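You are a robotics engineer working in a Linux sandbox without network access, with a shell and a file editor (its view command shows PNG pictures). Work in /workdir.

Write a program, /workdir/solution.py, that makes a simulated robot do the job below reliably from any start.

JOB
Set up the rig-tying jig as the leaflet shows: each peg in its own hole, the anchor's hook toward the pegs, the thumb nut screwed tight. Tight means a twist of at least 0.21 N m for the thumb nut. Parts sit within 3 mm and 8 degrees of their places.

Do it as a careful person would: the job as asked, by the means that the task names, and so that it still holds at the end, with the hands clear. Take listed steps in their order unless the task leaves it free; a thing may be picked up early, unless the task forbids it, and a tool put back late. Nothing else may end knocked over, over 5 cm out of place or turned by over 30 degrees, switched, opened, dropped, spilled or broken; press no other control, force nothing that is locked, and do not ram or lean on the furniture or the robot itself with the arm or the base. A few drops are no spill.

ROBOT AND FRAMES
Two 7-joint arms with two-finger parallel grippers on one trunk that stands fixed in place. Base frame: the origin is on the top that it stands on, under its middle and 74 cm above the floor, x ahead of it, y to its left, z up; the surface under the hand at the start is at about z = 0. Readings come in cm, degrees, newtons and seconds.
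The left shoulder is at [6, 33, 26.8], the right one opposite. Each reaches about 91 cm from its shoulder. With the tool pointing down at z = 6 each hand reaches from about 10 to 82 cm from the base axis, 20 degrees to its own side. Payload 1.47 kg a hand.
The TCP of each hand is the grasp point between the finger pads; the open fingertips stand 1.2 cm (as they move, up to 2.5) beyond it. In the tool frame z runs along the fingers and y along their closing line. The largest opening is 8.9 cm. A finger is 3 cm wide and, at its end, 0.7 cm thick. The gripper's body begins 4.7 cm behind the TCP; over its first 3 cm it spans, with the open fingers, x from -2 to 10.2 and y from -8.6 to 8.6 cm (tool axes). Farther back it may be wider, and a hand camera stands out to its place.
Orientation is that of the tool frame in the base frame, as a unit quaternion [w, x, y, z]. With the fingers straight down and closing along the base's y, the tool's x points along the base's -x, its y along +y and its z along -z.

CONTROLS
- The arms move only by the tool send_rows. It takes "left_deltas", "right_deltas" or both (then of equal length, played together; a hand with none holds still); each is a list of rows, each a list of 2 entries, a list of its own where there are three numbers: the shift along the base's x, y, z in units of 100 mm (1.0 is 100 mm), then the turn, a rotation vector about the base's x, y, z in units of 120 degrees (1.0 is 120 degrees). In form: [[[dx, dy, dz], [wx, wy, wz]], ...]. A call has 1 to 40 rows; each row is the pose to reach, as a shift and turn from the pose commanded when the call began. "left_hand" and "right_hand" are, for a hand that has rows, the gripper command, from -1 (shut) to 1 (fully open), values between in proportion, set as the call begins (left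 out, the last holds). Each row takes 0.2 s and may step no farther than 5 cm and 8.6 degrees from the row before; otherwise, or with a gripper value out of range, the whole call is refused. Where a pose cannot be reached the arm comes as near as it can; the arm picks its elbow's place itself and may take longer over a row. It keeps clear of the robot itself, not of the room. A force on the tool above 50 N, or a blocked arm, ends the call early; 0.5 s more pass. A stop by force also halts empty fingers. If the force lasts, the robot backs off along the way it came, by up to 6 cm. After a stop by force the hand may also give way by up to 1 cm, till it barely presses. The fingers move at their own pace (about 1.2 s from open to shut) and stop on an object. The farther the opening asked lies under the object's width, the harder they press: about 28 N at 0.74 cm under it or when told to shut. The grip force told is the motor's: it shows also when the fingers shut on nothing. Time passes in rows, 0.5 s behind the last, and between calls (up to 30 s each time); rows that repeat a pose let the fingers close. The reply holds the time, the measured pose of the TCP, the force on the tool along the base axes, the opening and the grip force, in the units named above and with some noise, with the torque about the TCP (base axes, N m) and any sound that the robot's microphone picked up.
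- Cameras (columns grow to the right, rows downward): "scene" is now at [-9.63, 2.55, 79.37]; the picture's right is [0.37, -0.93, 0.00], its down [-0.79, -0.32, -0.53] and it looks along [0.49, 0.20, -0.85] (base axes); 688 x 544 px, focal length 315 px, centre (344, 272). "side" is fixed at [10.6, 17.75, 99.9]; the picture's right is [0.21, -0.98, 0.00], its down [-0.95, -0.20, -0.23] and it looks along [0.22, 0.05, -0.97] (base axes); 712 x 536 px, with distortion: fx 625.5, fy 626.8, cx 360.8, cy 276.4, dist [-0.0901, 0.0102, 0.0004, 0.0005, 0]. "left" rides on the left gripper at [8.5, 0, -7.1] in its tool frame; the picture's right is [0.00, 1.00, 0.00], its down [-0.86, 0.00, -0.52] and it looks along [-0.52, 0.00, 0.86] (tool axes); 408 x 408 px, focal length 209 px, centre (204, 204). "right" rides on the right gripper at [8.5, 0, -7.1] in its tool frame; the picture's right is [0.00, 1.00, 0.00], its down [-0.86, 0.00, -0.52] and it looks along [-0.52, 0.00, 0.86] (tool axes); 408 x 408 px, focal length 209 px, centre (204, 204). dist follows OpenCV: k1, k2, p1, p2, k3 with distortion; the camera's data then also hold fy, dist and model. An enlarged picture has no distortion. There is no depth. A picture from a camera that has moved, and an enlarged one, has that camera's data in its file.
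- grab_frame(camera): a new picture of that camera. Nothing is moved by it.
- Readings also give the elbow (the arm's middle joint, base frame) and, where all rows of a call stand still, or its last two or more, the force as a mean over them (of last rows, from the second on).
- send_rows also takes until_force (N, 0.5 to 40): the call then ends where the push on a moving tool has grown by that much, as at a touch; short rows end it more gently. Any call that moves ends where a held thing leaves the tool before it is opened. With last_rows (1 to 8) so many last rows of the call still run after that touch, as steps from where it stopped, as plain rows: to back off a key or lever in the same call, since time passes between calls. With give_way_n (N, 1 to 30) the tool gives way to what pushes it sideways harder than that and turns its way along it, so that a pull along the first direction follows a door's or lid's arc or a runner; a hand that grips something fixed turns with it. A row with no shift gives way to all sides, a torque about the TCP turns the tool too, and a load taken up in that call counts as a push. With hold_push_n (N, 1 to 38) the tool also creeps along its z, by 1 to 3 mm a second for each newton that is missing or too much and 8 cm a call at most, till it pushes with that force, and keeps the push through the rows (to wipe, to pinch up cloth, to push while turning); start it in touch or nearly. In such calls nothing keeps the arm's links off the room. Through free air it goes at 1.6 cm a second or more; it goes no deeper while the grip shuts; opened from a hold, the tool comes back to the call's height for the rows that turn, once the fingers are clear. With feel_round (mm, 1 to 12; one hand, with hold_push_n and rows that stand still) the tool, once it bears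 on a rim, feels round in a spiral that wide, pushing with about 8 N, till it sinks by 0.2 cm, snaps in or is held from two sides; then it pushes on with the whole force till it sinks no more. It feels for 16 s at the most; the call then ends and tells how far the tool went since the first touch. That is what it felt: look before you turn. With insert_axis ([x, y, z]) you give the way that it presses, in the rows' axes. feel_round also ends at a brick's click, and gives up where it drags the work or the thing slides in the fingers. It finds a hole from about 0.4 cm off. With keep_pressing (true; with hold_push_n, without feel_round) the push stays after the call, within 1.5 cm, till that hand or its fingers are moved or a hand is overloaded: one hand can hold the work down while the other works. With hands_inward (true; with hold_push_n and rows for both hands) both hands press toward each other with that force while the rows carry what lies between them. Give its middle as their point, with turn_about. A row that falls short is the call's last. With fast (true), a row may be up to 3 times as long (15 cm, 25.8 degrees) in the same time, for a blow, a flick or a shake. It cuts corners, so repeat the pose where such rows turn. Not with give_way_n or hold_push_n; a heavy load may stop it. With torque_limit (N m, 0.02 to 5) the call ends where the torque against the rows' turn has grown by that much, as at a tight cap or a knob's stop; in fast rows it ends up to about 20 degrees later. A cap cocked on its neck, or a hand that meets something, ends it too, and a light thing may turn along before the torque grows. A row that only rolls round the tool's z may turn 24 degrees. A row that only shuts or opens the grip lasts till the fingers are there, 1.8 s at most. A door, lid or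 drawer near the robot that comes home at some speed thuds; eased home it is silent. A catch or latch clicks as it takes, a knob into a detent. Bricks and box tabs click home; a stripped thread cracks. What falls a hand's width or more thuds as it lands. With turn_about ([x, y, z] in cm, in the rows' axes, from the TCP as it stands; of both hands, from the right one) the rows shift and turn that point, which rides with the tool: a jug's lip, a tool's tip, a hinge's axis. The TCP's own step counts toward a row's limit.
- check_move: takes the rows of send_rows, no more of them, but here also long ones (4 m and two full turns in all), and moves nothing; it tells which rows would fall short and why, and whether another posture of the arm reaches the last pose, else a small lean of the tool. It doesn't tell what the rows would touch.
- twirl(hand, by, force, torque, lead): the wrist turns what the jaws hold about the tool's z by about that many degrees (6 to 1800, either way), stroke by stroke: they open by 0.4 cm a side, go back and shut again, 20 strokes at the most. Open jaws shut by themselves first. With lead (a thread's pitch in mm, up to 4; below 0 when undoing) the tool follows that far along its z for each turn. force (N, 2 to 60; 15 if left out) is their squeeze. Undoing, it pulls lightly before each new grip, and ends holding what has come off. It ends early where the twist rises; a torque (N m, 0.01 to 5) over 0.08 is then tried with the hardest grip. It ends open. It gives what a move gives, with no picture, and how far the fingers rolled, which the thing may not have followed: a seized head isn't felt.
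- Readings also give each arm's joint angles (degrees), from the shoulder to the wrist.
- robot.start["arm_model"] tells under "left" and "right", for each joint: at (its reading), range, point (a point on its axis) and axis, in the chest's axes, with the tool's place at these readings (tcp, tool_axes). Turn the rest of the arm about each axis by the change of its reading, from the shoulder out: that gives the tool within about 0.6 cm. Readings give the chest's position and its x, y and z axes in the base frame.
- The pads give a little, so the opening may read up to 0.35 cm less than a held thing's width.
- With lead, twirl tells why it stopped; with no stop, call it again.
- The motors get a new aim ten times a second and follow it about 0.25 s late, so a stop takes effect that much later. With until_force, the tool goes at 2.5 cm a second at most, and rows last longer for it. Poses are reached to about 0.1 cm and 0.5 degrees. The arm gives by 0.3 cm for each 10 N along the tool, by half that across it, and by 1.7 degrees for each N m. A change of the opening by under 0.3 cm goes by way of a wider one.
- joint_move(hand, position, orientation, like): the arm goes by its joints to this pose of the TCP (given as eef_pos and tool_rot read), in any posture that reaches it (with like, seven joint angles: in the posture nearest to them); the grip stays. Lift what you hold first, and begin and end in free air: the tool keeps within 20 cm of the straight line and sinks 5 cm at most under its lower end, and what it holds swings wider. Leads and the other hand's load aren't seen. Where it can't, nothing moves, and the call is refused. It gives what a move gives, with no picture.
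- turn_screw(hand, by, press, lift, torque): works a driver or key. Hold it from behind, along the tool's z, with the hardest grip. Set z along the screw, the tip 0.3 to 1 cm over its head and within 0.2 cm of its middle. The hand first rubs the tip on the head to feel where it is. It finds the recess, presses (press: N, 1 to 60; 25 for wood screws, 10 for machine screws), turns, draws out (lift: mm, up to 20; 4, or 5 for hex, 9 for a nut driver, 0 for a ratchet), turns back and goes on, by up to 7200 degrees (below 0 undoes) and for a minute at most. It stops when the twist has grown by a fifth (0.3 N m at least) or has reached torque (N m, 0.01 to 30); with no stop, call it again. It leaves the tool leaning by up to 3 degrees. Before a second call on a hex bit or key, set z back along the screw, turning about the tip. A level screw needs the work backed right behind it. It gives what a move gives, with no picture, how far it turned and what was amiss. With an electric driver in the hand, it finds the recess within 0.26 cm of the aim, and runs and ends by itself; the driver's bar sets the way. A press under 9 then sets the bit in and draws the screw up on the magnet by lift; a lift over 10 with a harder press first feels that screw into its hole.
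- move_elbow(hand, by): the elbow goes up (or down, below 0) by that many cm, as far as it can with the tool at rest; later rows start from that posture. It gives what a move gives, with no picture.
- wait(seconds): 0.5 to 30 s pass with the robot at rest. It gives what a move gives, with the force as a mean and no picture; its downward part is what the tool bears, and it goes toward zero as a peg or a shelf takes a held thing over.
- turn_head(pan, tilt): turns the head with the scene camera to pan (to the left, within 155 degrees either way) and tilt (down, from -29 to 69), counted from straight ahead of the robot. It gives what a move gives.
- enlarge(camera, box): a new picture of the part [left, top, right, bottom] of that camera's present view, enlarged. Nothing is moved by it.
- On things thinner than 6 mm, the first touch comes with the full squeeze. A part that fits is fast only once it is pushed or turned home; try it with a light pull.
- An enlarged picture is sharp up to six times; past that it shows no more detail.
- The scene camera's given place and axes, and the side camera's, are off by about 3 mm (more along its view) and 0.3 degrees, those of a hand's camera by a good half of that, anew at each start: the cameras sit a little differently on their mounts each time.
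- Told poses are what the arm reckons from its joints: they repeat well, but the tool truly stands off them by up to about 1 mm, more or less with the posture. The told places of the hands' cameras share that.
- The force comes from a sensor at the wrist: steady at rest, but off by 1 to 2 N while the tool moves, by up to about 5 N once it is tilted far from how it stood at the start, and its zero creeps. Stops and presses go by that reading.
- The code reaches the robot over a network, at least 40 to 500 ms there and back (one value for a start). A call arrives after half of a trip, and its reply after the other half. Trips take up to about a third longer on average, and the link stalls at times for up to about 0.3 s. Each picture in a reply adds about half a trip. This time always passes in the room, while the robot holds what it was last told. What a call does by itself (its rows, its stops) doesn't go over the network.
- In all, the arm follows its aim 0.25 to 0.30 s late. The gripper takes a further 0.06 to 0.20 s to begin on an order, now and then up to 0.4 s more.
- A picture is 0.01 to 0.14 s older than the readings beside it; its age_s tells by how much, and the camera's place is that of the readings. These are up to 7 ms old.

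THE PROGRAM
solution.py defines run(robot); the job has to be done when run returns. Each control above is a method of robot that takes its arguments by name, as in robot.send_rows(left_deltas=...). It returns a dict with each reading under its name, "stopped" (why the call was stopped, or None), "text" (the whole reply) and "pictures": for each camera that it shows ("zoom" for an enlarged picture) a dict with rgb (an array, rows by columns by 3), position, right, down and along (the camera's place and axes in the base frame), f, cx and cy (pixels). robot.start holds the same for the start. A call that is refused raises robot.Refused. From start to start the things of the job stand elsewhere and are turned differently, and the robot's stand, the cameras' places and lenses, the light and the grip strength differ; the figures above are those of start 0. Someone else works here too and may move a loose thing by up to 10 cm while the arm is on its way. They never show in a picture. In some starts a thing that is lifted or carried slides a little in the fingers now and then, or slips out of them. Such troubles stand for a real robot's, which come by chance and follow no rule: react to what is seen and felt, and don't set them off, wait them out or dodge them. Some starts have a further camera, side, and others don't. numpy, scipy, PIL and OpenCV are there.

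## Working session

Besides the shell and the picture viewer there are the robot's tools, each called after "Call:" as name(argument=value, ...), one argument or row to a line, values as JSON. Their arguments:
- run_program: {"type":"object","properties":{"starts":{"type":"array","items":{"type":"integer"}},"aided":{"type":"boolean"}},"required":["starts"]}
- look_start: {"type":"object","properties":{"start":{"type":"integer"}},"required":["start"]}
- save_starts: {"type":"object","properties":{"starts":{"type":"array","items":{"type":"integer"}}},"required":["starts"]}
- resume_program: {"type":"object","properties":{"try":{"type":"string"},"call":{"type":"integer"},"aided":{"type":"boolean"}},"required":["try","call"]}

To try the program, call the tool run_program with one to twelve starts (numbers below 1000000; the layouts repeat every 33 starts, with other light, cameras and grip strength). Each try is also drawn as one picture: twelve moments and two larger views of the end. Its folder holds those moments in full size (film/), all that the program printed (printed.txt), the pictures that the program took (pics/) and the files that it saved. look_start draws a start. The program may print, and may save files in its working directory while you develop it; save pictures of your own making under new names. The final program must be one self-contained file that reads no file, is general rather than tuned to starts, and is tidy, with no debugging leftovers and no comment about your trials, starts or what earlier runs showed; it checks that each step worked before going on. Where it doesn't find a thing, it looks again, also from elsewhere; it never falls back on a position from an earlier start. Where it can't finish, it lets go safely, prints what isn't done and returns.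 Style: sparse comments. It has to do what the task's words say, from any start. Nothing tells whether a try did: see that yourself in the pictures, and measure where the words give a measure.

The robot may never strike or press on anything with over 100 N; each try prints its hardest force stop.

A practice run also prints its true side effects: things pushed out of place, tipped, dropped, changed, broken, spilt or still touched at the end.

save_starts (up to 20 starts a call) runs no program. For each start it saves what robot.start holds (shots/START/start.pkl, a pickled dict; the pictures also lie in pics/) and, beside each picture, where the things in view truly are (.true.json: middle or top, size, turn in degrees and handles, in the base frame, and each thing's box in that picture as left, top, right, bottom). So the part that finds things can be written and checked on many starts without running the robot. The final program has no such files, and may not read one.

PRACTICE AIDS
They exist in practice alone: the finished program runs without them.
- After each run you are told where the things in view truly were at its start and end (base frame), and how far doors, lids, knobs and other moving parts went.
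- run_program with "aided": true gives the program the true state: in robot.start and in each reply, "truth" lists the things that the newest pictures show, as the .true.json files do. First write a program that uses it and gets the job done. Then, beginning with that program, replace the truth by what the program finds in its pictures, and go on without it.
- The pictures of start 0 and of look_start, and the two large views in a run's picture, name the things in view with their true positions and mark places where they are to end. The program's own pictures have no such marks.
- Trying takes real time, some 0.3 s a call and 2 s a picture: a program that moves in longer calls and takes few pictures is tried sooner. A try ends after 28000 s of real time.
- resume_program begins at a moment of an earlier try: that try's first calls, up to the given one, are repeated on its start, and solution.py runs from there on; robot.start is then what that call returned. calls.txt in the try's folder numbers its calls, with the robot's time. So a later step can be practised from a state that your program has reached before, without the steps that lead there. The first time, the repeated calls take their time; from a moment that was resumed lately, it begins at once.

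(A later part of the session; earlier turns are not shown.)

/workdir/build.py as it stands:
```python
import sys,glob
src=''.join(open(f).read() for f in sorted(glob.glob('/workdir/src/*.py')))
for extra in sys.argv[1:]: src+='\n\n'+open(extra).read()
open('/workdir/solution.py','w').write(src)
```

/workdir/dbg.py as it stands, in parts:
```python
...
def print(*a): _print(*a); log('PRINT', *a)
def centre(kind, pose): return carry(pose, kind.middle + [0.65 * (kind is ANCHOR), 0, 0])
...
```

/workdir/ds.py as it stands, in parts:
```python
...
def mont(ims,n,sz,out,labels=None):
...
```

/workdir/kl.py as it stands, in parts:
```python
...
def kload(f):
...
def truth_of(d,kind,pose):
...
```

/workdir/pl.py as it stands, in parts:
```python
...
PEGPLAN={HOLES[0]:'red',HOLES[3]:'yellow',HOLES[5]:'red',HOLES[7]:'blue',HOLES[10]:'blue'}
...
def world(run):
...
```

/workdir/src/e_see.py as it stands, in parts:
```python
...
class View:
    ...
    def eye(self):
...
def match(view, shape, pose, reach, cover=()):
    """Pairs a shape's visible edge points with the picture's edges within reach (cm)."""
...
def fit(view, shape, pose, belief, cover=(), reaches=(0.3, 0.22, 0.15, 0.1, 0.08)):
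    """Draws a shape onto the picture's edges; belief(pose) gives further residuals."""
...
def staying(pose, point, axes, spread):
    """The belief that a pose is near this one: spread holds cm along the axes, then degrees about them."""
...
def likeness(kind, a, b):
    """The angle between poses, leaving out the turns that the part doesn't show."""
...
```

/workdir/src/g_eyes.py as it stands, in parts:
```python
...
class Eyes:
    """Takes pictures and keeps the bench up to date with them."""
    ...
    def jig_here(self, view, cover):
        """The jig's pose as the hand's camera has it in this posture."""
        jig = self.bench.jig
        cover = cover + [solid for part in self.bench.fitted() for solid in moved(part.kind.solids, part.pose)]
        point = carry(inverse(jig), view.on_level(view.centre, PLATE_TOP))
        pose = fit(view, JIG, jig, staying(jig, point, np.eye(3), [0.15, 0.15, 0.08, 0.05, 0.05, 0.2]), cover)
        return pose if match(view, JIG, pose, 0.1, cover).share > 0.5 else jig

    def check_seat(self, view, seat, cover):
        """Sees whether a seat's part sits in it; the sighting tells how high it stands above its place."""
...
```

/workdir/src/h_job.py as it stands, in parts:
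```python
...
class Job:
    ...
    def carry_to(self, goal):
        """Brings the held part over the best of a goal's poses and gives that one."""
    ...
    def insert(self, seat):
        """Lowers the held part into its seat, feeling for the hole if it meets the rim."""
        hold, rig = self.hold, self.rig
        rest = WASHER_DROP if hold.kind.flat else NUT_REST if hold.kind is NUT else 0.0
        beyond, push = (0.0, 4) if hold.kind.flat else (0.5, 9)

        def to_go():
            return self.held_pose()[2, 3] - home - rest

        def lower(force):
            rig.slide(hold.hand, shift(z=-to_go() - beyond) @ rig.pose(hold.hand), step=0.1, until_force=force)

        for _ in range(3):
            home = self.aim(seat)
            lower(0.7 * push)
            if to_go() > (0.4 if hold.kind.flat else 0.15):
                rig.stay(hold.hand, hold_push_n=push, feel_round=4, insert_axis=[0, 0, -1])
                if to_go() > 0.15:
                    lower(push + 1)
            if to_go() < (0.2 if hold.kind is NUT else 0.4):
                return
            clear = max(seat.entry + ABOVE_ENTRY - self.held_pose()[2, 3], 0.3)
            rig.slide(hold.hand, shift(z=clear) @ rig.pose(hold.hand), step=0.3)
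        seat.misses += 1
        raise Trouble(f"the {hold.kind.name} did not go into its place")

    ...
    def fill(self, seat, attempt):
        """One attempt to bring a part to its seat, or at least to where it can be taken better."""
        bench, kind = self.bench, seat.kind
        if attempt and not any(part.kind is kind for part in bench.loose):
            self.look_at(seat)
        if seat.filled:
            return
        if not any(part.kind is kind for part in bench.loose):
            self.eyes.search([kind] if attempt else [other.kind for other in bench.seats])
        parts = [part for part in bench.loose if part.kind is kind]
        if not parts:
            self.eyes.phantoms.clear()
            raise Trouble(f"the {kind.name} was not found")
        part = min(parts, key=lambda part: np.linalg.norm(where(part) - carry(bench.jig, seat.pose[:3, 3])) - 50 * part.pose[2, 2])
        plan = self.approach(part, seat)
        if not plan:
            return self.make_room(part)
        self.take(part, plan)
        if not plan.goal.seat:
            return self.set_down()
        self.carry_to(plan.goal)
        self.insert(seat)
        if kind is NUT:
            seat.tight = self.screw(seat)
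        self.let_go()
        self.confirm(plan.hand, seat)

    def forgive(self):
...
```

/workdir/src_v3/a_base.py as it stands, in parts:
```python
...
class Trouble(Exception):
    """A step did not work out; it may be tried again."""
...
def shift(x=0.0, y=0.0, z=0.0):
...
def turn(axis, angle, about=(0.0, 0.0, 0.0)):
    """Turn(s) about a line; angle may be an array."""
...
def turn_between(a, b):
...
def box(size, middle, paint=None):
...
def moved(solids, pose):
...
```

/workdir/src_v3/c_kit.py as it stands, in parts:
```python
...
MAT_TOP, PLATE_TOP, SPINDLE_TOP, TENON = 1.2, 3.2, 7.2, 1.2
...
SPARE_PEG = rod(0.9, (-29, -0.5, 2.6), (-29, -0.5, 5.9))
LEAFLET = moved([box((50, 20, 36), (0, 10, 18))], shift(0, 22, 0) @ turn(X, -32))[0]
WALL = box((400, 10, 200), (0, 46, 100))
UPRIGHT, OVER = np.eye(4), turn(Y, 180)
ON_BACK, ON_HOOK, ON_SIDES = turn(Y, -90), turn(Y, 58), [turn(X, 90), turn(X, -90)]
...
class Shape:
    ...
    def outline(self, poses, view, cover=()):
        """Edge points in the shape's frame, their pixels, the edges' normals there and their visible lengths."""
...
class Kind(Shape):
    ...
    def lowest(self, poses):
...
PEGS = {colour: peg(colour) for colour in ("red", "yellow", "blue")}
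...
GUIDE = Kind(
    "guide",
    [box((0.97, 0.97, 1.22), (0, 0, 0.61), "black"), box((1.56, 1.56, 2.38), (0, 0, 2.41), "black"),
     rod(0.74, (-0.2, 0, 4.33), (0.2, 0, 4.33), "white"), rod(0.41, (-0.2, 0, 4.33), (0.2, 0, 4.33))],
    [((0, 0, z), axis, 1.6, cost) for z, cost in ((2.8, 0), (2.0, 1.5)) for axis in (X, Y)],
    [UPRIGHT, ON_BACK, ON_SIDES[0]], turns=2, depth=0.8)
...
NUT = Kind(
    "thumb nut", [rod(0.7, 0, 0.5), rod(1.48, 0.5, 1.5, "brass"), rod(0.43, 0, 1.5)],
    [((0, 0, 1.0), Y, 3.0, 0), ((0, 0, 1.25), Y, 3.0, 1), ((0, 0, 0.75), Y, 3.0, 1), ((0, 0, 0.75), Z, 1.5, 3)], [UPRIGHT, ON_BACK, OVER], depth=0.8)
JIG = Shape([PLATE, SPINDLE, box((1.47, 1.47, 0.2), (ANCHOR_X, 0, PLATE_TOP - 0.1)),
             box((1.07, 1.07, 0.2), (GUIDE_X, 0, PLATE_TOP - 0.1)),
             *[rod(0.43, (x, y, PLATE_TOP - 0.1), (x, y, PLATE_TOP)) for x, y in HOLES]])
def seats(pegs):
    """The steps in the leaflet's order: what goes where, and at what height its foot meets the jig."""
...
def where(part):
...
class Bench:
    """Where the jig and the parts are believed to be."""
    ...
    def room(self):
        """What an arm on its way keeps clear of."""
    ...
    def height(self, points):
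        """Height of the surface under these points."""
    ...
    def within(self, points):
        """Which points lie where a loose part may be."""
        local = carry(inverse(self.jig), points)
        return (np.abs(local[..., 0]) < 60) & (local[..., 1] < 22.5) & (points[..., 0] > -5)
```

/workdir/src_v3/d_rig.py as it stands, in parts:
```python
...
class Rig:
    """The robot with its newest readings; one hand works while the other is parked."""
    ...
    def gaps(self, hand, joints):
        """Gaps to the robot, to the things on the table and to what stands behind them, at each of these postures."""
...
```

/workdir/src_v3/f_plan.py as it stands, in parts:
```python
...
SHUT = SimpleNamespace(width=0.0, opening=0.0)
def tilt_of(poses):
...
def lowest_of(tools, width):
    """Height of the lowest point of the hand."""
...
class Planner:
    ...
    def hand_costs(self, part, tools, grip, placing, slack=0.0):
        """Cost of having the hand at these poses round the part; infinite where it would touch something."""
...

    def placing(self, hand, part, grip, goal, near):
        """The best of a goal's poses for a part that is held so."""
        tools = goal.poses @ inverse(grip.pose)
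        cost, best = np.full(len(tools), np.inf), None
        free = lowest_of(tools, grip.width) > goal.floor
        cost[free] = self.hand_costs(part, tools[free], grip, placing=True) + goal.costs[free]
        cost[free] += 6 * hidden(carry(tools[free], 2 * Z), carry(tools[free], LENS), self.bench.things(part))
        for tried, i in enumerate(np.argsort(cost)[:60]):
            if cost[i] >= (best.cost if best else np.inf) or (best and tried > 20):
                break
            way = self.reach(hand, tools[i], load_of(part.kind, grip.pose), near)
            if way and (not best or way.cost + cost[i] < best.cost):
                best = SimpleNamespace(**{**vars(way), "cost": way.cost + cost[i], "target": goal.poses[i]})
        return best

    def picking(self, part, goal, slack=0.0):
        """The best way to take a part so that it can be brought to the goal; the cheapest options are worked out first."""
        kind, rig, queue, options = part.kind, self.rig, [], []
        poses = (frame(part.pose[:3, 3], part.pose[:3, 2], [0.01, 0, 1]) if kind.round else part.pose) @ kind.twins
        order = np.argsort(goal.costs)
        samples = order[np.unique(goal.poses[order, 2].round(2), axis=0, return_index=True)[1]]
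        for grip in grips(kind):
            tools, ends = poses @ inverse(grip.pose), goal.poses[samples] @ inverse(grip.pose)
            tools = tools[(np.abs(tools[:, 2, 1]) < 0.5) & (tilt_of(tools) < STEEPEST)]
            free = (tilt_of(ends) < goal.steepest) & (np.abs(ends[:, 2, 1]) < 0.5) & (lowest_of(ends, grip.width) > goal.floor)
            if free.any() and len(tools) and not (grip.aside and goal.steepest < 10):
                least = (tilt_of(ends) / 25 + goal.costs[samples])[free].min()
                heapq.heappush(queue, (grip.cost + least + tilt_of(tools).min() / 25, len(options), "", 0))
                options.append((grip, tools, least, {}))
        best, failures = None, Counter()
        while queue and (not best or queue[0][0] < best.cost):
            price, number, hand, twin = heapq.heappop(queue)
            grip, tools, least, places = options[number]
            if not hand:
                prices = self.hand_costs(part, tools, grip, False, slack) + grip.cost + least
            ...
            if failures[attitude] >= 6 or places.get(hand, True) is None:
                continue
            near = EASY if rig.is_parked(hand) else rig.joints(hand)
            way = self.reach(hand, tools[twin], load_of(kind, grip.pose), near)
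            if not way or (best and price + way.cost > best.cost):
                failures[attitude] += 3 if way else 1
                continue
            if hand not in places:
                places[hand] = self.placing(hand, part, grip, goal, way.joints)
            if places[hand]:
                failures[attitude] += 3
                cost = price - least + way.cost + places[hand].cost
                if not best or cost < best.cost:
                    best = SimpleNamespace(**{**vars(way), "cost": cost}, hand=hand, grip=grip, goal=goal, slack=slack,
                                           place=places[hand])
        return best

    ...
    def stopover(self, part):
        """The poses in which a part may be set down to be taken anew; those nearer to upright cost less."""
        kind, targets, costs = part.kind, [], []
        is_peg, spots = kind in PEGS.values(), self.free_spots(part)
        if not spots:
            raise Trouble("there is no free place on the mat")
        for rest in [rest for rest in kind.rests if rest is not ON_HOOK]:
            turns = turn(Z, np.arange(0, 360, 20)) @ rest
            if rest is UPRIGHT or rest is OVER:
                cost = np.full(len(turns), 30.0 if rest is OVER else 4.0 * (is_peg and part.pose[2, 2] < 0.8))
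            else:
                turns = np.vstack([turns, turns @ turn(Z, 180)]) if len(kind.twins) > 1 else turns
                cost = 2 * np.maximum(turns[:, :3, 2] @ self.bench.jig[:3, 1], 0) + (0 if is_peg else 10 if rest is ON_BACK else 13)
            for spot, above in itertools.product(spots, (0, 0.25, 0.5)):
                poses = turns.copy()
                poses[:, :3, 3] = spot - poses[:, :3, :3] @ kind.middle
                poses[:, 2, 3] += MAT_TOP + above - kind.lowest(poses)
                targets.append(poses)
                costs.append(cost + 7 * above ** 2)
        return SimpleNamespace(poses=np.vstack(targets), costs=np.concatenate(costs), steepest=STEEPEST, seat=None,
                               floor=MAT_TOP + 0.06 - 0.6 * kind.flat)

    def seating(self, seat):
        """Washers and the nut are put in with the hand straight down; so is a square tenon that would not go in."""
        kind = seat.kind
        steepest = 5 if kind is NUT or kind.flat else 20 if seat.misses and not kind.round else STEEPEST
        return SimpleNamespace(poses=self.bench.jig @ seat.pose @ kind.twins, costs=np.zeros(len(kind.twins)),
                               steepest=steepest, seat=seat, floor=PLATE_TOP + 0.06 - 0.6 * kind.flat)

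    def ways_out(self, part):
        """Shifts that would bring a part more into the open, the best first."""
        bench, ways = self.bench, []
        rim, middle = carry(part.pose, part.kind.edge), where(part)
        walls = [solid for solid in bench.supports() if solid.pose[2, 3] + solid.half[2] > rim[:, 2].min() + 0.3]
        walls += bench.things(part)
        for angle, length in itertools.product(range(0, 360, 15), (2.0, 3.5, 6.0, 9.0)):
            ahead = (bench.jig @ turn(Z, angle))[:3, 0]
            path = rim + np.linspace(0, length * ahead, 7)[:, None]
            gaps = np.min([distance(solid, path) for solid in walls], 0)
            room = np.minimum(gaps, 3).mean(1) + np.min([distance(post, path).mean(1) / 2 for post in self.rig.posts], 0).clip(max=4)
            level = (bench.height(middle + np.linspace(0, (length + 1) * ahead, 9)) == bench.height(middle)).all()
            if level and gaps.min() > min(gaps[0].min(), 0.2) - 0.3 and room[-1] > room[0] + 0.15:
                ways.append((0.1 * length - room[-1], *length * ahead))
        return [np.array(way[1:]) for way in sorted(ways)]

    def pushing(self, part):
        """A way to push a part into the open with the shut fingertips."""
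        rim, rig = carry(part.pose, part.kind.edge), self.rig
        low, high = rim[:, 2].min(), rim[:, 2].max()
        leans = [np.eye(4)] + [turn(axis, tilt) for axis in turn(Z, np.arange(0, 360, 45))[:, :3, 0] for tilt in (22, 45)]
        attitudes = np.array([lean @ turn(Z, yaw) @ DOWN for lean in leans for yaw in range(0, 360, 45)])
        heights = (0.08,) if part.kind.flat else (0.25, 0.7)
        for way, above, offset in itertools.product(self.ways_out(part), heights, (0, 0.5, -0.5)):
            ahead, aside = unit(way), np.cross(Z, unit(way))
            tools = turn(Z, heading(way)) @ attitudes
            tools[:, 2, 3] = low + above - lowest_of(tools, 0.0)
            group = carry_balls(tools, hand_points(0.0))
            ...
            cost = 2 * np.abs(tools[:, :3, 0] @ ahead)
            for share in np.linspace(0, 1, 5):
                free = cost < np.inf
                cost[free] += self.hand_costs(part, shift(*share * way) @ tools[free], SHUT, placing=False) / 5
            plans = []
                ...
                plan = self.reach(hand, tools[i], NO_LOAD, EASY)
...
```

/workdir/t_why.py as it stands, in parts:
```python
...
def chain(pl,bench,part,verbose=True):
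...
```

```bash
cd /workdir && python - <<'E'
import re
def sub(f,a,b):
    s=open(f).read(); assert s.count(a)==1,(f,a,s.count(a)); open(f,'w').write(s.replace(a,b))
# 1 spare floor margin
sub('src/f_plan.py','''    def placing(self, hand, part, grip, goal, near):
        """The best of a goal's poses for a part that is held so."""''','''    def placing(self, hand, part, grip, goal, near, spare=0.0):
        """The best of a goal's poses for a part that is held so."""''')
sub('src/f_plan.py',"free = lowest_of(tools, grip.width) > goal.floor\n","free = lowest_of(tools, grip.width) > goal.floor + spare\n")
sub('src/f_plan.py',"""            free = (tilt_of(ends) < goal.steepest) & (np.abs(ends[:, 2, 1]) < 0.5) & (lowest_of(ends, grip.width) > goal.floor)
""","""            free = (tilt_of(ends) < goal.steepest) & (np.abs(ends[:, 2, 1]) < 0.5)
            free &= lowest_of(ends, grip.width) > goal.floor + goal.spare
""")
sub('src/f_plan.py',"self.placing(hand, part, grip, goal, way.joints)","self.placing(hand, part, grip, goal, way.joints, goal.spare)")
sub('src/f_plan.py',"floor=MAT_TOP + 0.06 - 0.6 * kind.flat)","floor=MAT_TOP + 0.06 - 0.6 * kind.flat, spare=0.0)")
sub('src/f_plan.py',"""steepest=steepest, seat=seat, floor=PLATE_TOP + 0.06 - 0.6 * kind.flat)""","""steepest=steepest, seat=seat, floor=PLATE_TOP + 0.06 - 0.6 * kind.flat,
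                               spare=0.0 if kind.flat else min(0.3 + 0.25 * seat.misses, 0.8))""")
sub('src/h_job.py',"""        self.carry_to(plan.goal)
        self.insert(seat)
""","""        try:
            self.carry_to(plan.goal)
            self.insert(seat)
        except Trouble:
            seat.misses += 1
            raise
""")
sub('src/h_job.py',"""        seat.misses += 1
        raise Trouble(f"the {hold.kind.name} did not go""","""        raise Trouble(f"the {hold.kind.name} did not go""")
# 3 leaflet
sub('src/c_kit.py',"LEAFLET = moved([box((50, 20, 36), (0, 10, 18))], shift(0, 22, 0) @ turn(X, -32))[0]","LEAFLET = moved([box((47, 20, 34), (0, 10, 17))], shift(0, 22.9, 0) @ turn(X, -30))[0]")
sub('src/c_kit.py',"(local[..., 1] < 22.5)","(local[..., 1] < 23.5)")
E
python build.py && time ALONE=1 python t_why.py 020_start10,52,-6.2; cat pl.py; python t_marg.py
```

```text
020_start10 thumb nut [44.13 -9.42  1.95] l c7.9 t0>0 w3.0/4.6 a0.0 d0.80 g9.5 SEAT 3s
import sys,os
exec(open('/workdir/kl.py').read())
PEGPLAN={HOLES[0]:'red',HOLES[3]:'yellow',HOLES[5]:'red',HOLES[7]:'blue',HOLES[10]:'blue'}
class R: start=pickle.load(open('/workdir/shots/2/start.pkl','rb'))
def world(run):
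    bench=Bench(); bench.seats=seats(PEGPLAN); rig=Rig(R,bench); eyes=Eyes(rig,bench)
    for h in HANDS: rig.now[h+'_joint angles']=PARKED
    cache=f'/workdir/runs/{run}/world.pkl'
    if not os.path.exists(cache):
        for f in sorted(glob.glob(f'/workdir/runs/{run}/k*'))[:5]:
            if 'spot' not in f: break
            d=kload(f); bench.jig=d['jig']; eyes.spot(d['view'],d['cover'])
        pickle.dump((bench.jig,[(p.kind.name,p.pose) for p in bench.loose]),open(cache,'wb'))
    bench.jig,L=pickle.load(open(cache,'rb')); bench.loose=[SimpleNamespace(kind=KINDS[k],pose=p,score=9,edges=.8,paint=.8,seat=None) for k,p in L]
    return bench,rig,eyes,Planner(rig,bench)
def nearest_part(bench,x,y): return min(bench.loose,key=lambda p:np.hypot(*(where(p)[:2]-[x,y])))
pick 60 place 30 aside -1.00 depth 0.50 cost 2.1  margin place 0.90 pick 0.06  cam z 8.9 ball [1.25 1.05 2.19 0.35]
pick 60 place 30 aside -1.00 depth 0.35 cost 2.6  margin place 1.03 pick 0.13  cam z 9.0 ball [1.25 1.05 2.19 0.35]
pick 45 place 45 aside -1.00 depth 0.50 cost 2.1  margin place 0.45 pick 0.07  cam z 5.4 ball [1.25 1.05 2.19 0.35]
pick 45 place 45 aside -1.00 depth 0.35 cost 2.6  margin place 0.56 pick 0.17  cam z 5.6 ball [1.25 1.05 2.19 0.35]
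pick 30 place 60 aside 0.70 depth 0.35 cost 2.5  margin place 0.46 pick 0.08  cam z 17.1 ball [-1.25  1.05  2.19  0.35]
pick 30 place 60 aside 1.00 depth 0.50 cost 2.1  margin place 0.13 pick 0.10  cam z 16.8 ball [-1.25  1.05  2.19  0.35]
pick 30 place 60 aside 1.00 depth 0.35 cost 2.6  margin place 0.20 pick 0.23  cam z 16.8 ball [-1.25  1.05  2.19  0.35]
pick 45 place 45 aside 1.00 depth 0.50 cost 2.1  margin place 0.45 pick 0.07  cam z 17.5 ball [-1.25  1.05  2.19  0.35]
pick 45 place 45 aside 1.00 depth 0.35 cost 2.6  margin place 0.56 pick 0.17  cam z 17.6 ball [-1.25  1.05  2.19  0.35]
real	0m13.910s
user	0m13.759s
sys	0m0.180s
```

```bash
cd /workdir && cat kl.py sm.py; ls runs | tail -15; du -sh runs; df -h . | tail -1
```

```text
import pickle
exec(open('/workdir/vt.py').read())
KINDS={k.name:k for k in NAMES.values()}
def kload(f):
    d=pickle.load(open(f,'rb')); rgb=cv2.imdecode(d['png'],1)
    d['view']=View(rgb,d['pose'],d['focal'],d['centre'],np.unpackbits(d['valid'])[:rgb.shape[0]*rgb.shape[1]].reshape(rgb.shape[:2])); d['n']=int(f.split('/')[-1][1:4])
    if 'kind' in d: d['kind']=KINDS[d['kind']]
    return d
def truth_of(d,kind,pose):
    c=[t for t in d['truth'] if NAMES.get(t['name']) is kind and 'size' in t]
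    return min(c,key=lambda t:np.linalg.norm(centre(kind,pose)-t['centre'])) if c else None
import sys,glob,cv2,ds
run=glob.glob(f'/workdir/runs/{sys.argv[1]}*')[0]; ims=[];L=[]
for a in sys.argv[2:]:
    lo,_,hi=a.partition('-')
    for n in range(int(lo),int(hi or lo)+1):
        for f in glob.glob(f'{run}/s{n:03d}_*.jpg'): ims.append(cv2.imread(f)[...,::-1]); L.append(f.split('/')[-1][1:-4])
ds.mont(ims,min(6,len(ims)),240,'v/a.png',L)
019_start13
019_start2
019_start9
020_start1
020_start10
020_start13
020_start15
020_start17
020_start3
020_start35
020_start4
020_start42
020_start47
020_start49
020_start7
1.8G	runs
/dev/vda        252G  3.3G   78G   5% /
```

```bash
cd /workdir && cat > t_groove.py <<'E'
exec(open('/workdir/t_why.py').read().split("if __name__")[0])
bench,rig,eyes,pl=world('020_start10')
for kind,rest,yaw,x,y in [(PEGS['red'],ON_BACK,0,6,21.75),(PEGS['red'],ON_BACK,180,-10,22.0),(PEGS['red'],ON_BACK,0,28,21.75),(NUT,UPRIGHT,0,0,22.5),(GUIDE,ON_BACK,0,5,21.9),(PEGS['red'],ON_BACK,0,0,-11.75)][int(sys.argv[1])::2]:
    pose=turn(Z,yaw)@rest; pose[:3,3]=np.array([x,y,0])-pose[:3,:3]@kind.middle; pose[2,3]-=kind.lowest(pose)
    part=SimpleNamespace(kind=kind,pose=bench.jig@pose,seat=None); bench.loose=[part]
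    print(kind.name,where(part),chain(pl,bench,part),flush=True)
E
(python t_groove.py 0 & python t_groove.py 1; wait); grep -n "52\.\|51\." runs/020_start10/log.txt | head -20 | cut -c1-200
```

```text
red peg [52.1  12.94  0.7 ] NONE 6s
red peg [51.79 -3.06  0.7 ] NONE 6s
thumb nut [52.56  2.94  0.75] r c12.1 t60>60 w3.0/4.6 a-1.0 d0.50 g10.2 z1+0.00 | l c7.9 t0>0 w3.0/4.6 a0.0 d0.80 g9.2 SEAT 7s
red peg [ 51.7  -25.06   0.7 ] SLACK r c9.5 t1>0 w4.5/6.1 a-1.0 d0.50 g9.2 z0+0.00 | r c8.6 t30>60 w1.4/3.0 a0.7 d0.35 g9.9 SEAT 8s
guide [51.94 -2.06  0.78] NONE 2s
red peg [18.31  3.07  0.7 ] SLACK r c7.8 t1>0 w4.5/6.1 a1.0 d0.50 g9.0 z0+0.00 | r c8.6 t30>60 w1.4/3.0 a0.7 d0.35 g9.9 SEAT 7s
126: 268   480 spot 2.4s #48 eye [ 21.96 -51.47  25.86] missing ['blue peg']
131: 285   531     blue peg at [51.82 -6.19  0.7 ] tilt 90 yaw 90 ERR [-0.18  0.01  0.  ] (tilt 90 yaw 0.0) sc 8.2 e 0.59 p 0.71
135: 289   561   refresh blue peg at [51.91 -6.11  0.7 ] tilt 90 yaw 90 ERR [-0.09  0.09 -0.  ] (tilt 90 yaw 0.0) sc 11.5 e 0.76 p 0.73 #53
152: 327   652 spot 2.1s #59 eye [ 21.96 -51.47  25.83] missing ['blue peg']
157: 344   699     blue peg at [51.84 -6.17  0.7 ] tilt 90 yaw -91 ERR [-0.16  0.03  0.  ] (tilt 90 yaw 0.0) sc 7.7 e 0.57 p 0.70
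161: 348   726   refresh blue peg at [51.89 -6.08  0.7 ] tilt 90 yaw 90 ERR [-0.11  0.12 -0.  ] (tilt 90 yaw 0.0) sc 11.3 e 0.75 p 0.73 #64
178: 386   819 spot 2.1s #70 eye [ 21.96 -51.43  25.85] missing ['blue peg']
183: 403   864     blue peg at [51.83 -6.18  0.7 ] tilt 90 yaw 89 ERR [-0.17  0.02  0.  ] (tilt 90 yaw 0.0) sc 8.6 e 0.62 p 0.70
187: 407   889   refresh blue peg at [51.91 -6.11  0.7 ] tilt 90 yaw 90 ERR [-0.09  0.09 -0.  ] (tilt 90 yaw 0.0) sc 11.4 e 0.75 p 0.73 #75
204: 445   983 spot 2.2s #81 eye [ 21.99 -51.35  25.85] missing ['blue peg']
209: 462  1029     blue peg at [51.81 -6.21  0.7 ] tilt 90 yaw 89 ERR [-0.19 -0.01 -0.  ] (tilt 90 yaw 0.0) sc 7.7 e 0.57 p 0.71
213: 466  1055   refresh blue peg at [51.92 -6.1   0.7 ] tilt 90 yaw 90 ERR [-0.08  0.1  -0.  ] (tilt 90 yaw 0.0) sc 11.6 e 0.76 p 0.74 #86
230: 504  1148 spot 2.0s #92 eye [ 22.01 -51.45  25.85] missing ['blue peg']
235: 521  1192     blue peg at [51.82 -6.2   0.7 ] tilt 90 yaw -91 ERR [-0.18 -0.    0.  ] (tilt 90 yaw 0.0) sc 7.0 e 0.54 p 0.70
239: 525  1217   refresh blue peg at [51.91 -6.08  0.7 ] tilt 90 yaw 90 ERR [-0.09  0.12 -0.  ] (tilt 90 yaw 0.0) sc 11.4 e 0.75 p 0.73 #97
256: 563  1310 spot 1.6s #103 eye [ 21.95 -51.42  25.83] missing ['blue peg']
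261: 580  1356     blue peg at [51.8  -6.16  0.7 ] tilt 90 yaw 89 ERR [-0.2   0.04  0.  ] (tilt 90 yaw 0.0) sc 7.6 e 0.55 p 0.73
265: 584  1384   refresh blue peg at [51.9  -6.11  0.7 ] tilt 90 yaw 90 ERR [-0.1   0.09 -0.  ] (tilt 90 yaw 0.0) sc 11.0 e 0.73 p 0.73 #108
282: 622  1474 spot 1.7s #114 eye [ 21.99 -51.4   25.85] missing ['blue peg']
287: 639  1516     blue peg at [51.83 -6.16  0.7 ] tilt 90 yaw 90 ERR [-0.17  0.04  0.  ] (tilt 90 yaw 0.0) sc 8.7 e 0.62 p 0.71
```

```bash
cd /workdir && cat > ed.py <<'E'
def sub(f,a,b):
    f='/workdir/src/'+f; s=open(f).read(); assert s.count(a)==1,(f,a,s.count(a)); open(f,'w').write(s.replace(a,b))
E
python - <<'E'
from ed import sub
sub('f_plan.py',"""itertools.product(range(0, 360, 15), (2.0, 3.5, 6.0, 9.0)):
            ahead = (bench.jig @ turn(Z, angle))[:3, 0]
            path = rim + np.linspace(0, length * ahead, 7)[:, None]""","""itertools.product(range(0, 360, 15), (2, 4, 6, 9, 14, 20, 27)):
            ahead = (bench.jig @ turn(Z, angle))[:3, 0]
            path = rim + np.linspace(0, length * ahead, length + 3)[:, None]""")
sub('f_plan.py',"""            level = (bench.height(middle + np.linspace(0, (length + 1) * ahead, 9)) == bench.height(middle)).all()
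            if level and gaps.min() > min(gaps[0].min(), 0.2) - 0.3 and room[-1] > room[0] + 0.15:
                ways.append((0.1 * length - room[-1], *length * ahead))
        return [np.array(way[1:]) for way in sorted(ways)]""","""            level = (bench.height(middle + np.linspace(0, (length + 1) * ahead, length + 3)) == bench.height(middle)).all()
            if level and gaps.min() > min(gaps[0].min(), 0.2) - 0.3 and room[-1] > room[0] + 0.15:
                ways.append((0.2 * length - room[-1], *length * ahead))
        return [np.array(way[1:]) for way in sorted(ways)[:40]]""")
sub('f_plan.py',"""            for share in np.linspace(0, 1, 5):
                free = cost < np.inf
                cost[free] += self.hand_costs(part, shift(*share * way) @ tools[free], SHUT, placing=False) / 5""","""            steps = np.linspace(0, way, int(np.linalg.norm(way) / 2) + 3)
            for step in steps:
                free = cost < np.inf
                cost[free] += self.hand_costs(part, shift(*step) @ tools[free], SHUT, placing=False) / len(steps)""")
E
python build.py; (python t_groove.py 0 & python t_groove.py 1; wait)
```

```text
red peg [52.1  12.94  0.7 ] push left t22 [ 0.11 27.    0.  ] | l c9.0 t30>60 w1.4/3.0 a0.7 d0.35 g9.8 SEAT 8s
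red peg [51.79 -3.06  0.7 ] push right t45 [ -0.11 -27.     0.  ] | SLACK r c7.7 t1>0 w4.5/6.1 a-1.0 d0.50 g9.2 z0+0.00 | r c8.6 t30>60 w1.4/3.0 a0.7 d0.35 g9.9 SEAT 13s
thumb nut [52.56  2.94  0.75] r c12.1 t60>60 w3.0/4.6 a-1.0 d0.50 g10.2 z1+0.00 | l c7.9 t0>0 w3.0/4.6 a0.0 d0.80 g9.2 SEAT 7s
red peg [ 51.7  -25.06   0.7 ] SLACK r c9.5 t1>0 w4.5/6.1 a-1.0 d0.50 g9.2 z0+0.00 | r c8.6 t30>60 w1.4/3.0 a0.7 d0.35 g9.9 SEAT 7s
red peg [18.31  3.07  0.7 ] SLACK r c7.8 t1>0 w4.5/6.1 a1.0 d0.50 g9.0 z0+0.00 | r c8.6 t30>60 w1.4/3.0 a0.7 d0.35 g9.9 SEAT 7s
guide [51.94 -2.06  0.78] push right t22 [ -0.08 -20.     0.  ] | push left t45 [ 0.51 -1.93  0.  ] | push left t45 [ 1.02 -3.87  0.  ] | r c14.8 t30>60 w1.6/2.3 a0.7 d0.35 g9.9 z1+0.25 12s
```

```bash
cd /workdir && time (python t_seat.py 0 > /tmp/s0 & python t_seat.py 1 > /tmp/s1; wait); cat /tmp/s0 /tmp/s1 | cut -c1-150
```

```text
014_start10/k055_seat.pkl anchor true False said False lift -0.01 e 0.75 p 0.35 sc 8.8
014_start10/k064_seat.pkl anchor true False said False lift -0.22 e 0.79 p 0.39 sc 7.7
014_start10/k072_seat.pkl anchor true False said False lift -0.13 e 0.70 p 0.33 sc 6.5
020_start47/k072_seat.pkl red peg true True said False lift 0.54 e 0.53 p 0.65 sc 4.5
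020_start47/k074_seat.pkl yellow peg true True said True lift 0.23 e 0.58 p 0.65 sc 5.2
020_start47/k076_seat.pkl red peg true True said False lift 0.15 e 0.46 p 0.74 sc 4.0
020_start47/k078_seat.pkl red peg true True said False lift 0.35 e 0.56 p 0.76 sc 5.4
020_start47/k084_seat.pkl red peg true True said False lift -0.18 e 0.38 p 0.67 sc 2.2
020_start47/k089_seat.pkl red peg true True said False lift 0.45 e 0.58 p 0.66 sc 5.2
020_start47/k091_seat.pkl yellow peg true True said True lift -0.01 e 0.53 p 0.72 sc 4.9
020_start47/k093_seat.pkl red peg true True said False lift 0.12 e 0.48 p 0.73 sc 4.2
020_start47/k095_seat.pkl red peg true True said False lift 0.41 e 0.54 p 0.74 sc 5.1
020_start47/k108_seat.pkl red peg true True said True lift 0.10 e 0.50 p 0.75 sc 4.6
020_start47/k117_seat.pkl red peg true True said False lift 0.50 e 0.51 p 0.66 sc 4.3
020_start47/k119_seat.pkl yellow peg true True said False lift 0.10 e 0.45 p 0.72 sc 3.7
020_start47/k121_seat.pkl red peg true True said True lift 0.09 e 0.55 p 0.75 sc 5.2
guide 21 min [-0.14  0.72  0.37  7.29] mean [-0.06  0.83  0.48  9.46] max [ 0.05  0.93  0.64 13.98]
peg 97 min [-0.26  0.38  0.45  2.22] mean [-0.11  0.72  0.78  6.94] max [0.54 0.88 0.93 8.84]
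anchor 18 min [-0.21  0.63  0.21  3.48] mean [-0.11  0.72  0.4   6.82] max [-0.02  0.82  0.57 10.43]
nut 22 min [-0.17  0.67  0.71  9.26] mean [ 0.02  0.74  0.79 10.52] max [ 0.11  0.79  0.83 11.46]
014_start10/k052_seat.pkl anchor true False said False lift -0.11 e 0.78 p 0.35 sc 5.4
014_start10/k058_seat.pkl anchor true False said False lift -0.08 e 0.77 p 0.35 sc 7.7
014_start10/k067_seat.pkl anchor true False said False lift -0.02 e 0.75 p 0.32 sc 7.6
020_start4/k068_seat.pkl anchor true True said True lift -0.09 e 0.51 p 0.40 sc 3.6
020_start42/k083_seat.pkl thumb nut true True said False lift -0.01 e 0.49 p 0.76 sc 6.3
020_start47/k083_seat.pkl red peg true True said True lift 0.13 e 0.53 p 0.76 sc 5.1
anchor 23 min [-0.43  0.51  0.23  3.44] mean [-0.11  0.74  0.44  7.5 ] max [ 0.17  0.82  0.59 10.24]
peg 99 min [-0.35  0.53  0.44  5.11] mean [-0.17  0.75  0.8   7.4 ] max [0.18 0.92 0.91 9.43]
nut 14 min [-0.06  0.49  0.75  6.26] mean [ 0.01  0.73  0.78 10.24] max [ 0.06  0.82  0.82 11.6 ]
guide 19 min [-0.14  0.71  0.39  6.96] mean [-0.04  0.81  0.48  9.22] max [ 0.07  0.93  0.61 11.76]
real	0m24.681s
user	0m48.012s
sys	0m0.760s
```

```bash
cd /workdir && python sm.py 020_start47 72 74 76 78 84 89 91 93 95 108 117 119; grep -n "check\|jig_here" runs/020_start47/log.txt | tail -42 | head -24 | cut -c1-170
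```

```text
216: 421   952   check guide home True lift 0.00 at [30.11 13.25  4.67] tilt 0 yaw -90 ERR [-0.09 -0.15  0.17] (tilt 0 yaw 90.0) sc 9.5 e 0.78 p 0.46 #88
217: 425   959    jig_here [ 0.03 -0.02  0.02] 
218: 425   959   check red peg home False lift 0.46 at [33.13 34.84  4.7 ] tilt 1 yaw -90 ERR [ 0.13 -0.16  0.5 ] (tilt 0 yaw 163.0) sc 5.2 e 0.58 p 0.67 #89
219: 429   965    jig_here [-0.25  0.02  0.03] 
220: 429   965   check blue peg home True lift -0.22 at [27.28 31.34  4.03] tilt 0 yaw -90 ERR [-0.12 -0.06 -0.17] (tilt 0 yaw -92.0) sc 7.2 e 0.74 p 0.85 #90
221: 433   971    jig_here [-0.07  0.    0.14] 
222: 433   971   check yellow peg home True lift 0.12 at [33.03 24.11  4.48] tilt 0 yaw -90 ERR [ 0.13 -0.09  0.28] (tilt 0 yaw 84.0) sc 5.2 e 0.57 p 0.70 #91
223: 437   977    jig_here [-0.25  0.02  0.01] 
224: 437   977   check blue peg home True lift -0.24 at [27.25 20.54  4.  ] tilt 0 yaw -90 ERR [-0.15  0.04 -0.2 ] (tilt 0 yaw 136.0) sc 7.7 e 0.77 p 0.87 #92
225: 441   983    jig_here [0. 0. 0.] same
226: 441   983   check red peg home False lift 0.39 at [33.04 16.83  4.62] tilt 1 yaw -90 ERR [ 0.14 -0.07  0.42] (tilt 0 yaw 156.0) sc 4.2 e 0.50 p 0.67 #93
227: 445   989    jig_here [-0.2   0.06  0.  ] 
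228: 445   989   check thumb nut home True lift 0.04 at [30.08  8.37  6.69] tilt 0 yaw -90 ERR [-0.12 -0.03 -0.01] (tilt 0 yaw 65.0) sc 10.6 e 0.75 p 0.78 #94
231: 449   999    jig_here [0.03 0.   0.01] 
232: 449   999   check red peg home False lift 0.41 at [33.14 34.86  4.65] tilt 1 yaw -90 ERR [ 0.14 -0.14  0.45] (tilt 0 yaw 163.0) sc 5.4 e 0.56 p 0.75 #95
238: 461  1015    jig_here [0. 0. 0.] same
243: 469  1028    jig_here [0. 0. 0.] same
248: 478  1044    jig_here [0. 0. 0.] same
257: 497  1083    jig_here [-0.24  0.03 -0.03] 
258: 497  1083   check red peg home True lift -0.24 at [32.86 16.96  3.96] tilt 0 yaw -90 ERR [-0.04  0.06 -0.24] (tilt 0 yaw 156.0) sc 7.4 e 0.79 p 0.76 #103
264: 510  1101    jig_here [0. 0. 0.] same
268: 515  1117    jig_here [-0.06  0.02  0.01] 
269: 515  1117   check red peg home True lift 0.11 at [33.02 34.87  4.35] tilt 1 yaw -90 ERR [ 0.12 -0.13  0.15] (tilt 0 yaw -121.0) sc 5.0 e 0.53 p 0.75 #108
278: 531  1142    jig_here [-0.14 -0.01  0.05] 
```

View /workdir/v/a.png

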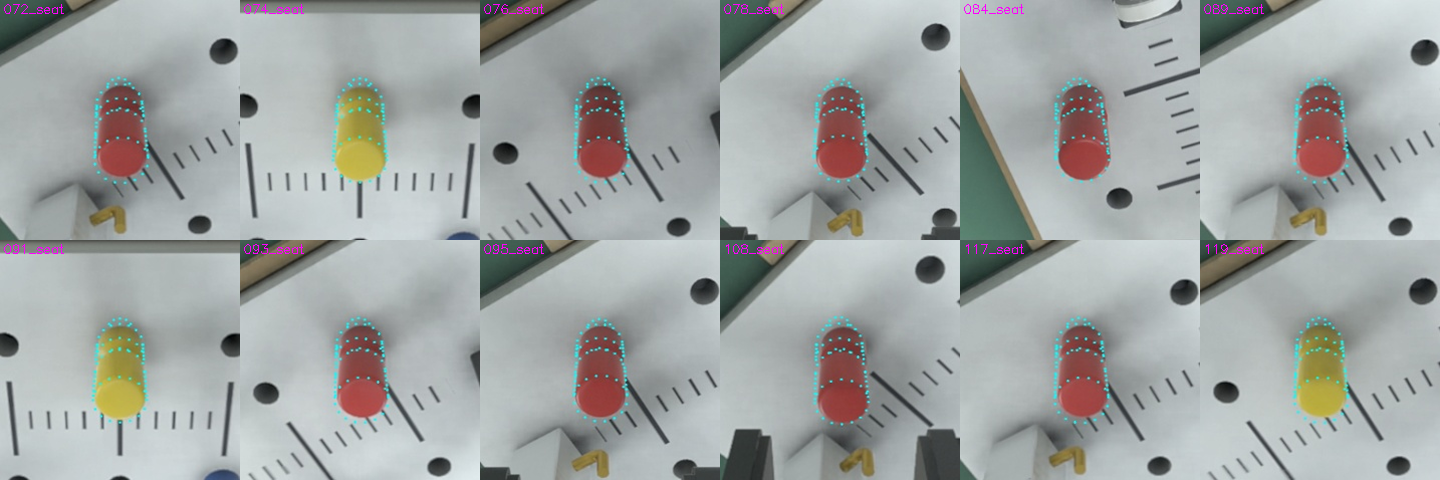

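```bash
cd /workdir && python - <<'E'
from ed import sub
sub('g_eyes.py',"""        pose = fit(view, JIG, jig, staying(jig, point, np.eye(3), [0.15, 0.15, 0.08, 0.05, 0.05, 0.2]), cover)
        return pose if match(view, JIG, pose, 0.1, cover).share > 0.5 else jig
""","""        belief, ahead = staying(jig, point, np.eye(3), [0.15, 0.15, 0.08, 0.05, 0.05, 0.2]), np.cross(Z, view.pose[:3, 0])
        poses = [fit(view, JIG, shift(*step * ahead) @ jig, belief, cover) for step in (0, 0.25, -0.25)]
        shares = [match(view, JIG, pose, 0.1, cover).share for pose in poses]
        return poses[np.argmax(shares)] if max(shares) > 0.5 else jig
""")
E
python build.py; time (python t_seat.py 0 > /tmp/s0 & python t_seat.py 1 > /tmp/s1; wait); cat /tmp/s0 /tmp/s1 | grep -v 014_start10 | cut -c1-150
```

```text
014_start8/k010_seat.pkl anchor true True said False lift -0.10 e 0.69 p 0.51 sc 5.2
020_start47/k084_seat.pkl red peg true True said False lift -0.11 e 0.35 p 0.66 sc 1.8
020_start47/k108_seat.pkl red peg true True said True lift 0.10 e 0.50 p 0.75 sc 4.6
guide 21 min [-0.14  0.71  0.37  6.93] mean [-0.06  0.83  0.48  9.44] max [ 0.05  0.93  0.64 13.96]
peg 97 min [-0.26  0.35  0.45  1.81] mean [-0.16  0.74  0.79  7.17] max [0.1  0.88 0.93 8.84]
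anchor 18 min [-0.22  0.63  0.21  3.48] mean [-0.11  0.72  0.4   6.74] max [-0.02  0.82  0.57 10.45]
nut 22 min [-0.    0.66  0.71  9.47] mean [ 0.04  0.75  0.79 10.58] max [ 0.11  0.79  0.83 11.46]
020_start4/k068_seat.pkl anchor true True said True lift -0.11 e 0.54 p 0.44 sc 4.6
020_start42/k083_seat.pkl thumb nut true True said False lift -0.01 e 0.49 p 0.76 sc 6.3
anchor 23 min [-0.43  0.54  0.23  3.44] mean [-0.12  0.74  0.44  7.54] max [ 0.17  0.82  0.59 10.24]
peg 99 min [-0.31  0.63  0.43  5.44] mean [-0.17  0.75  0.8   7.41] max [0.17 0.93 0.89 9.46]
nut 14 min [-0.01  0.49  0.75  6.26] mean [ 0.04  0.74  0.78 10.38] max [ 0.11  0.82  0.82 11.74]
guide 19 min [-0.14  0.73  0.39  6.73] mean [-0.07  0.83  0.49  9.3 ] max [ 0.02  0.94  0.61 13.07]
real	0m42.886s
user	1m24.476s
sys	0m0.723s
```

```bash
cd /workdir && cat > t_seat2.py <<'E'
exec(open('/workdir/pl.py').read())
import ds
bench=Bench(); rig=Rig(R,bench); eyes=Eyes(rig,bench); ims=[]
for f in sys.argv[1:]:
    d=kload('/workdir/runs/'+f+'_seat.pkl'); k=d['kind']
    bench.jig=d['jig']; bench.seats=seats(PEGPLAN); seat=min(bench.seats,key=lambda s:np.abs(s.pose-d['seat']).sum())
    for s in bench.seats:
        t=truth_of(d,s.kind,bench.jig@s.pose); s.filled=s is not seat and t is not None and np.linalg.norm(centre(s.kind,bench.jig@s.pose)-t['centre'])<.4
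    v=d['view']; cov=d['cover']+moved(k.solids,bench.jig@seat.pose); j=eyes.jig_here(v,cov)
    r=eyes.check_seat(v,seat,d['cover']); print(f,j[:3,3]-bench.jig[:3,3],j is bench.jig,match(v,JIG,j,.1,cov).share,r.edges,likeness(k,r.pose,j@seat.pose),turn_between(j@seat.pose,r.pose))
    im=v.rgb.copy()
    for sh,p,c,col in ((JIG,j,cov,(255,0,255)),(k,r.pose,d['cover'],(0,255,255))):
        _,px,n,l=sh.outline(p,v,c)
        for q in px[l>.02]: cv2.circle(im,(int(q[0]*8),int(q[1]*8)),5,col,-1,cv2.LINE_AA,3)
    ims.append(im)
ds.mont(ims,len(ims),400,'v/a.png',sys.argv[1:])
E
python t_seat2.py 014_start8/k010 020_start47/k084 020_start47/k108 020_start42/k083
```

```text
014_start8/k010 [-0.04  0.08 -0.04] False 0.728638271223003 0.6897435755033953 91.92884883048592 [ 2.17 -0.98 91.9 ]
020_start47/k084 [ 0.01 -0.06 -0.01] False 0.670356207433721 0.34918667256445163 1.347981728429173 [-0.39 -1.29  0.01]
020_start47/k108 [-0.06  0.02  0.02] False 0.48151847491449745 0.5004070364954946 1.183882727294992 [ 0.81 -0.86  0.  ]
020_start42/k083 [0. 0. 0.] True 0.41560123332051496 0.49363125518197376 0.5469703465944082 [ 0.14 -0.53 -0.  ]
```

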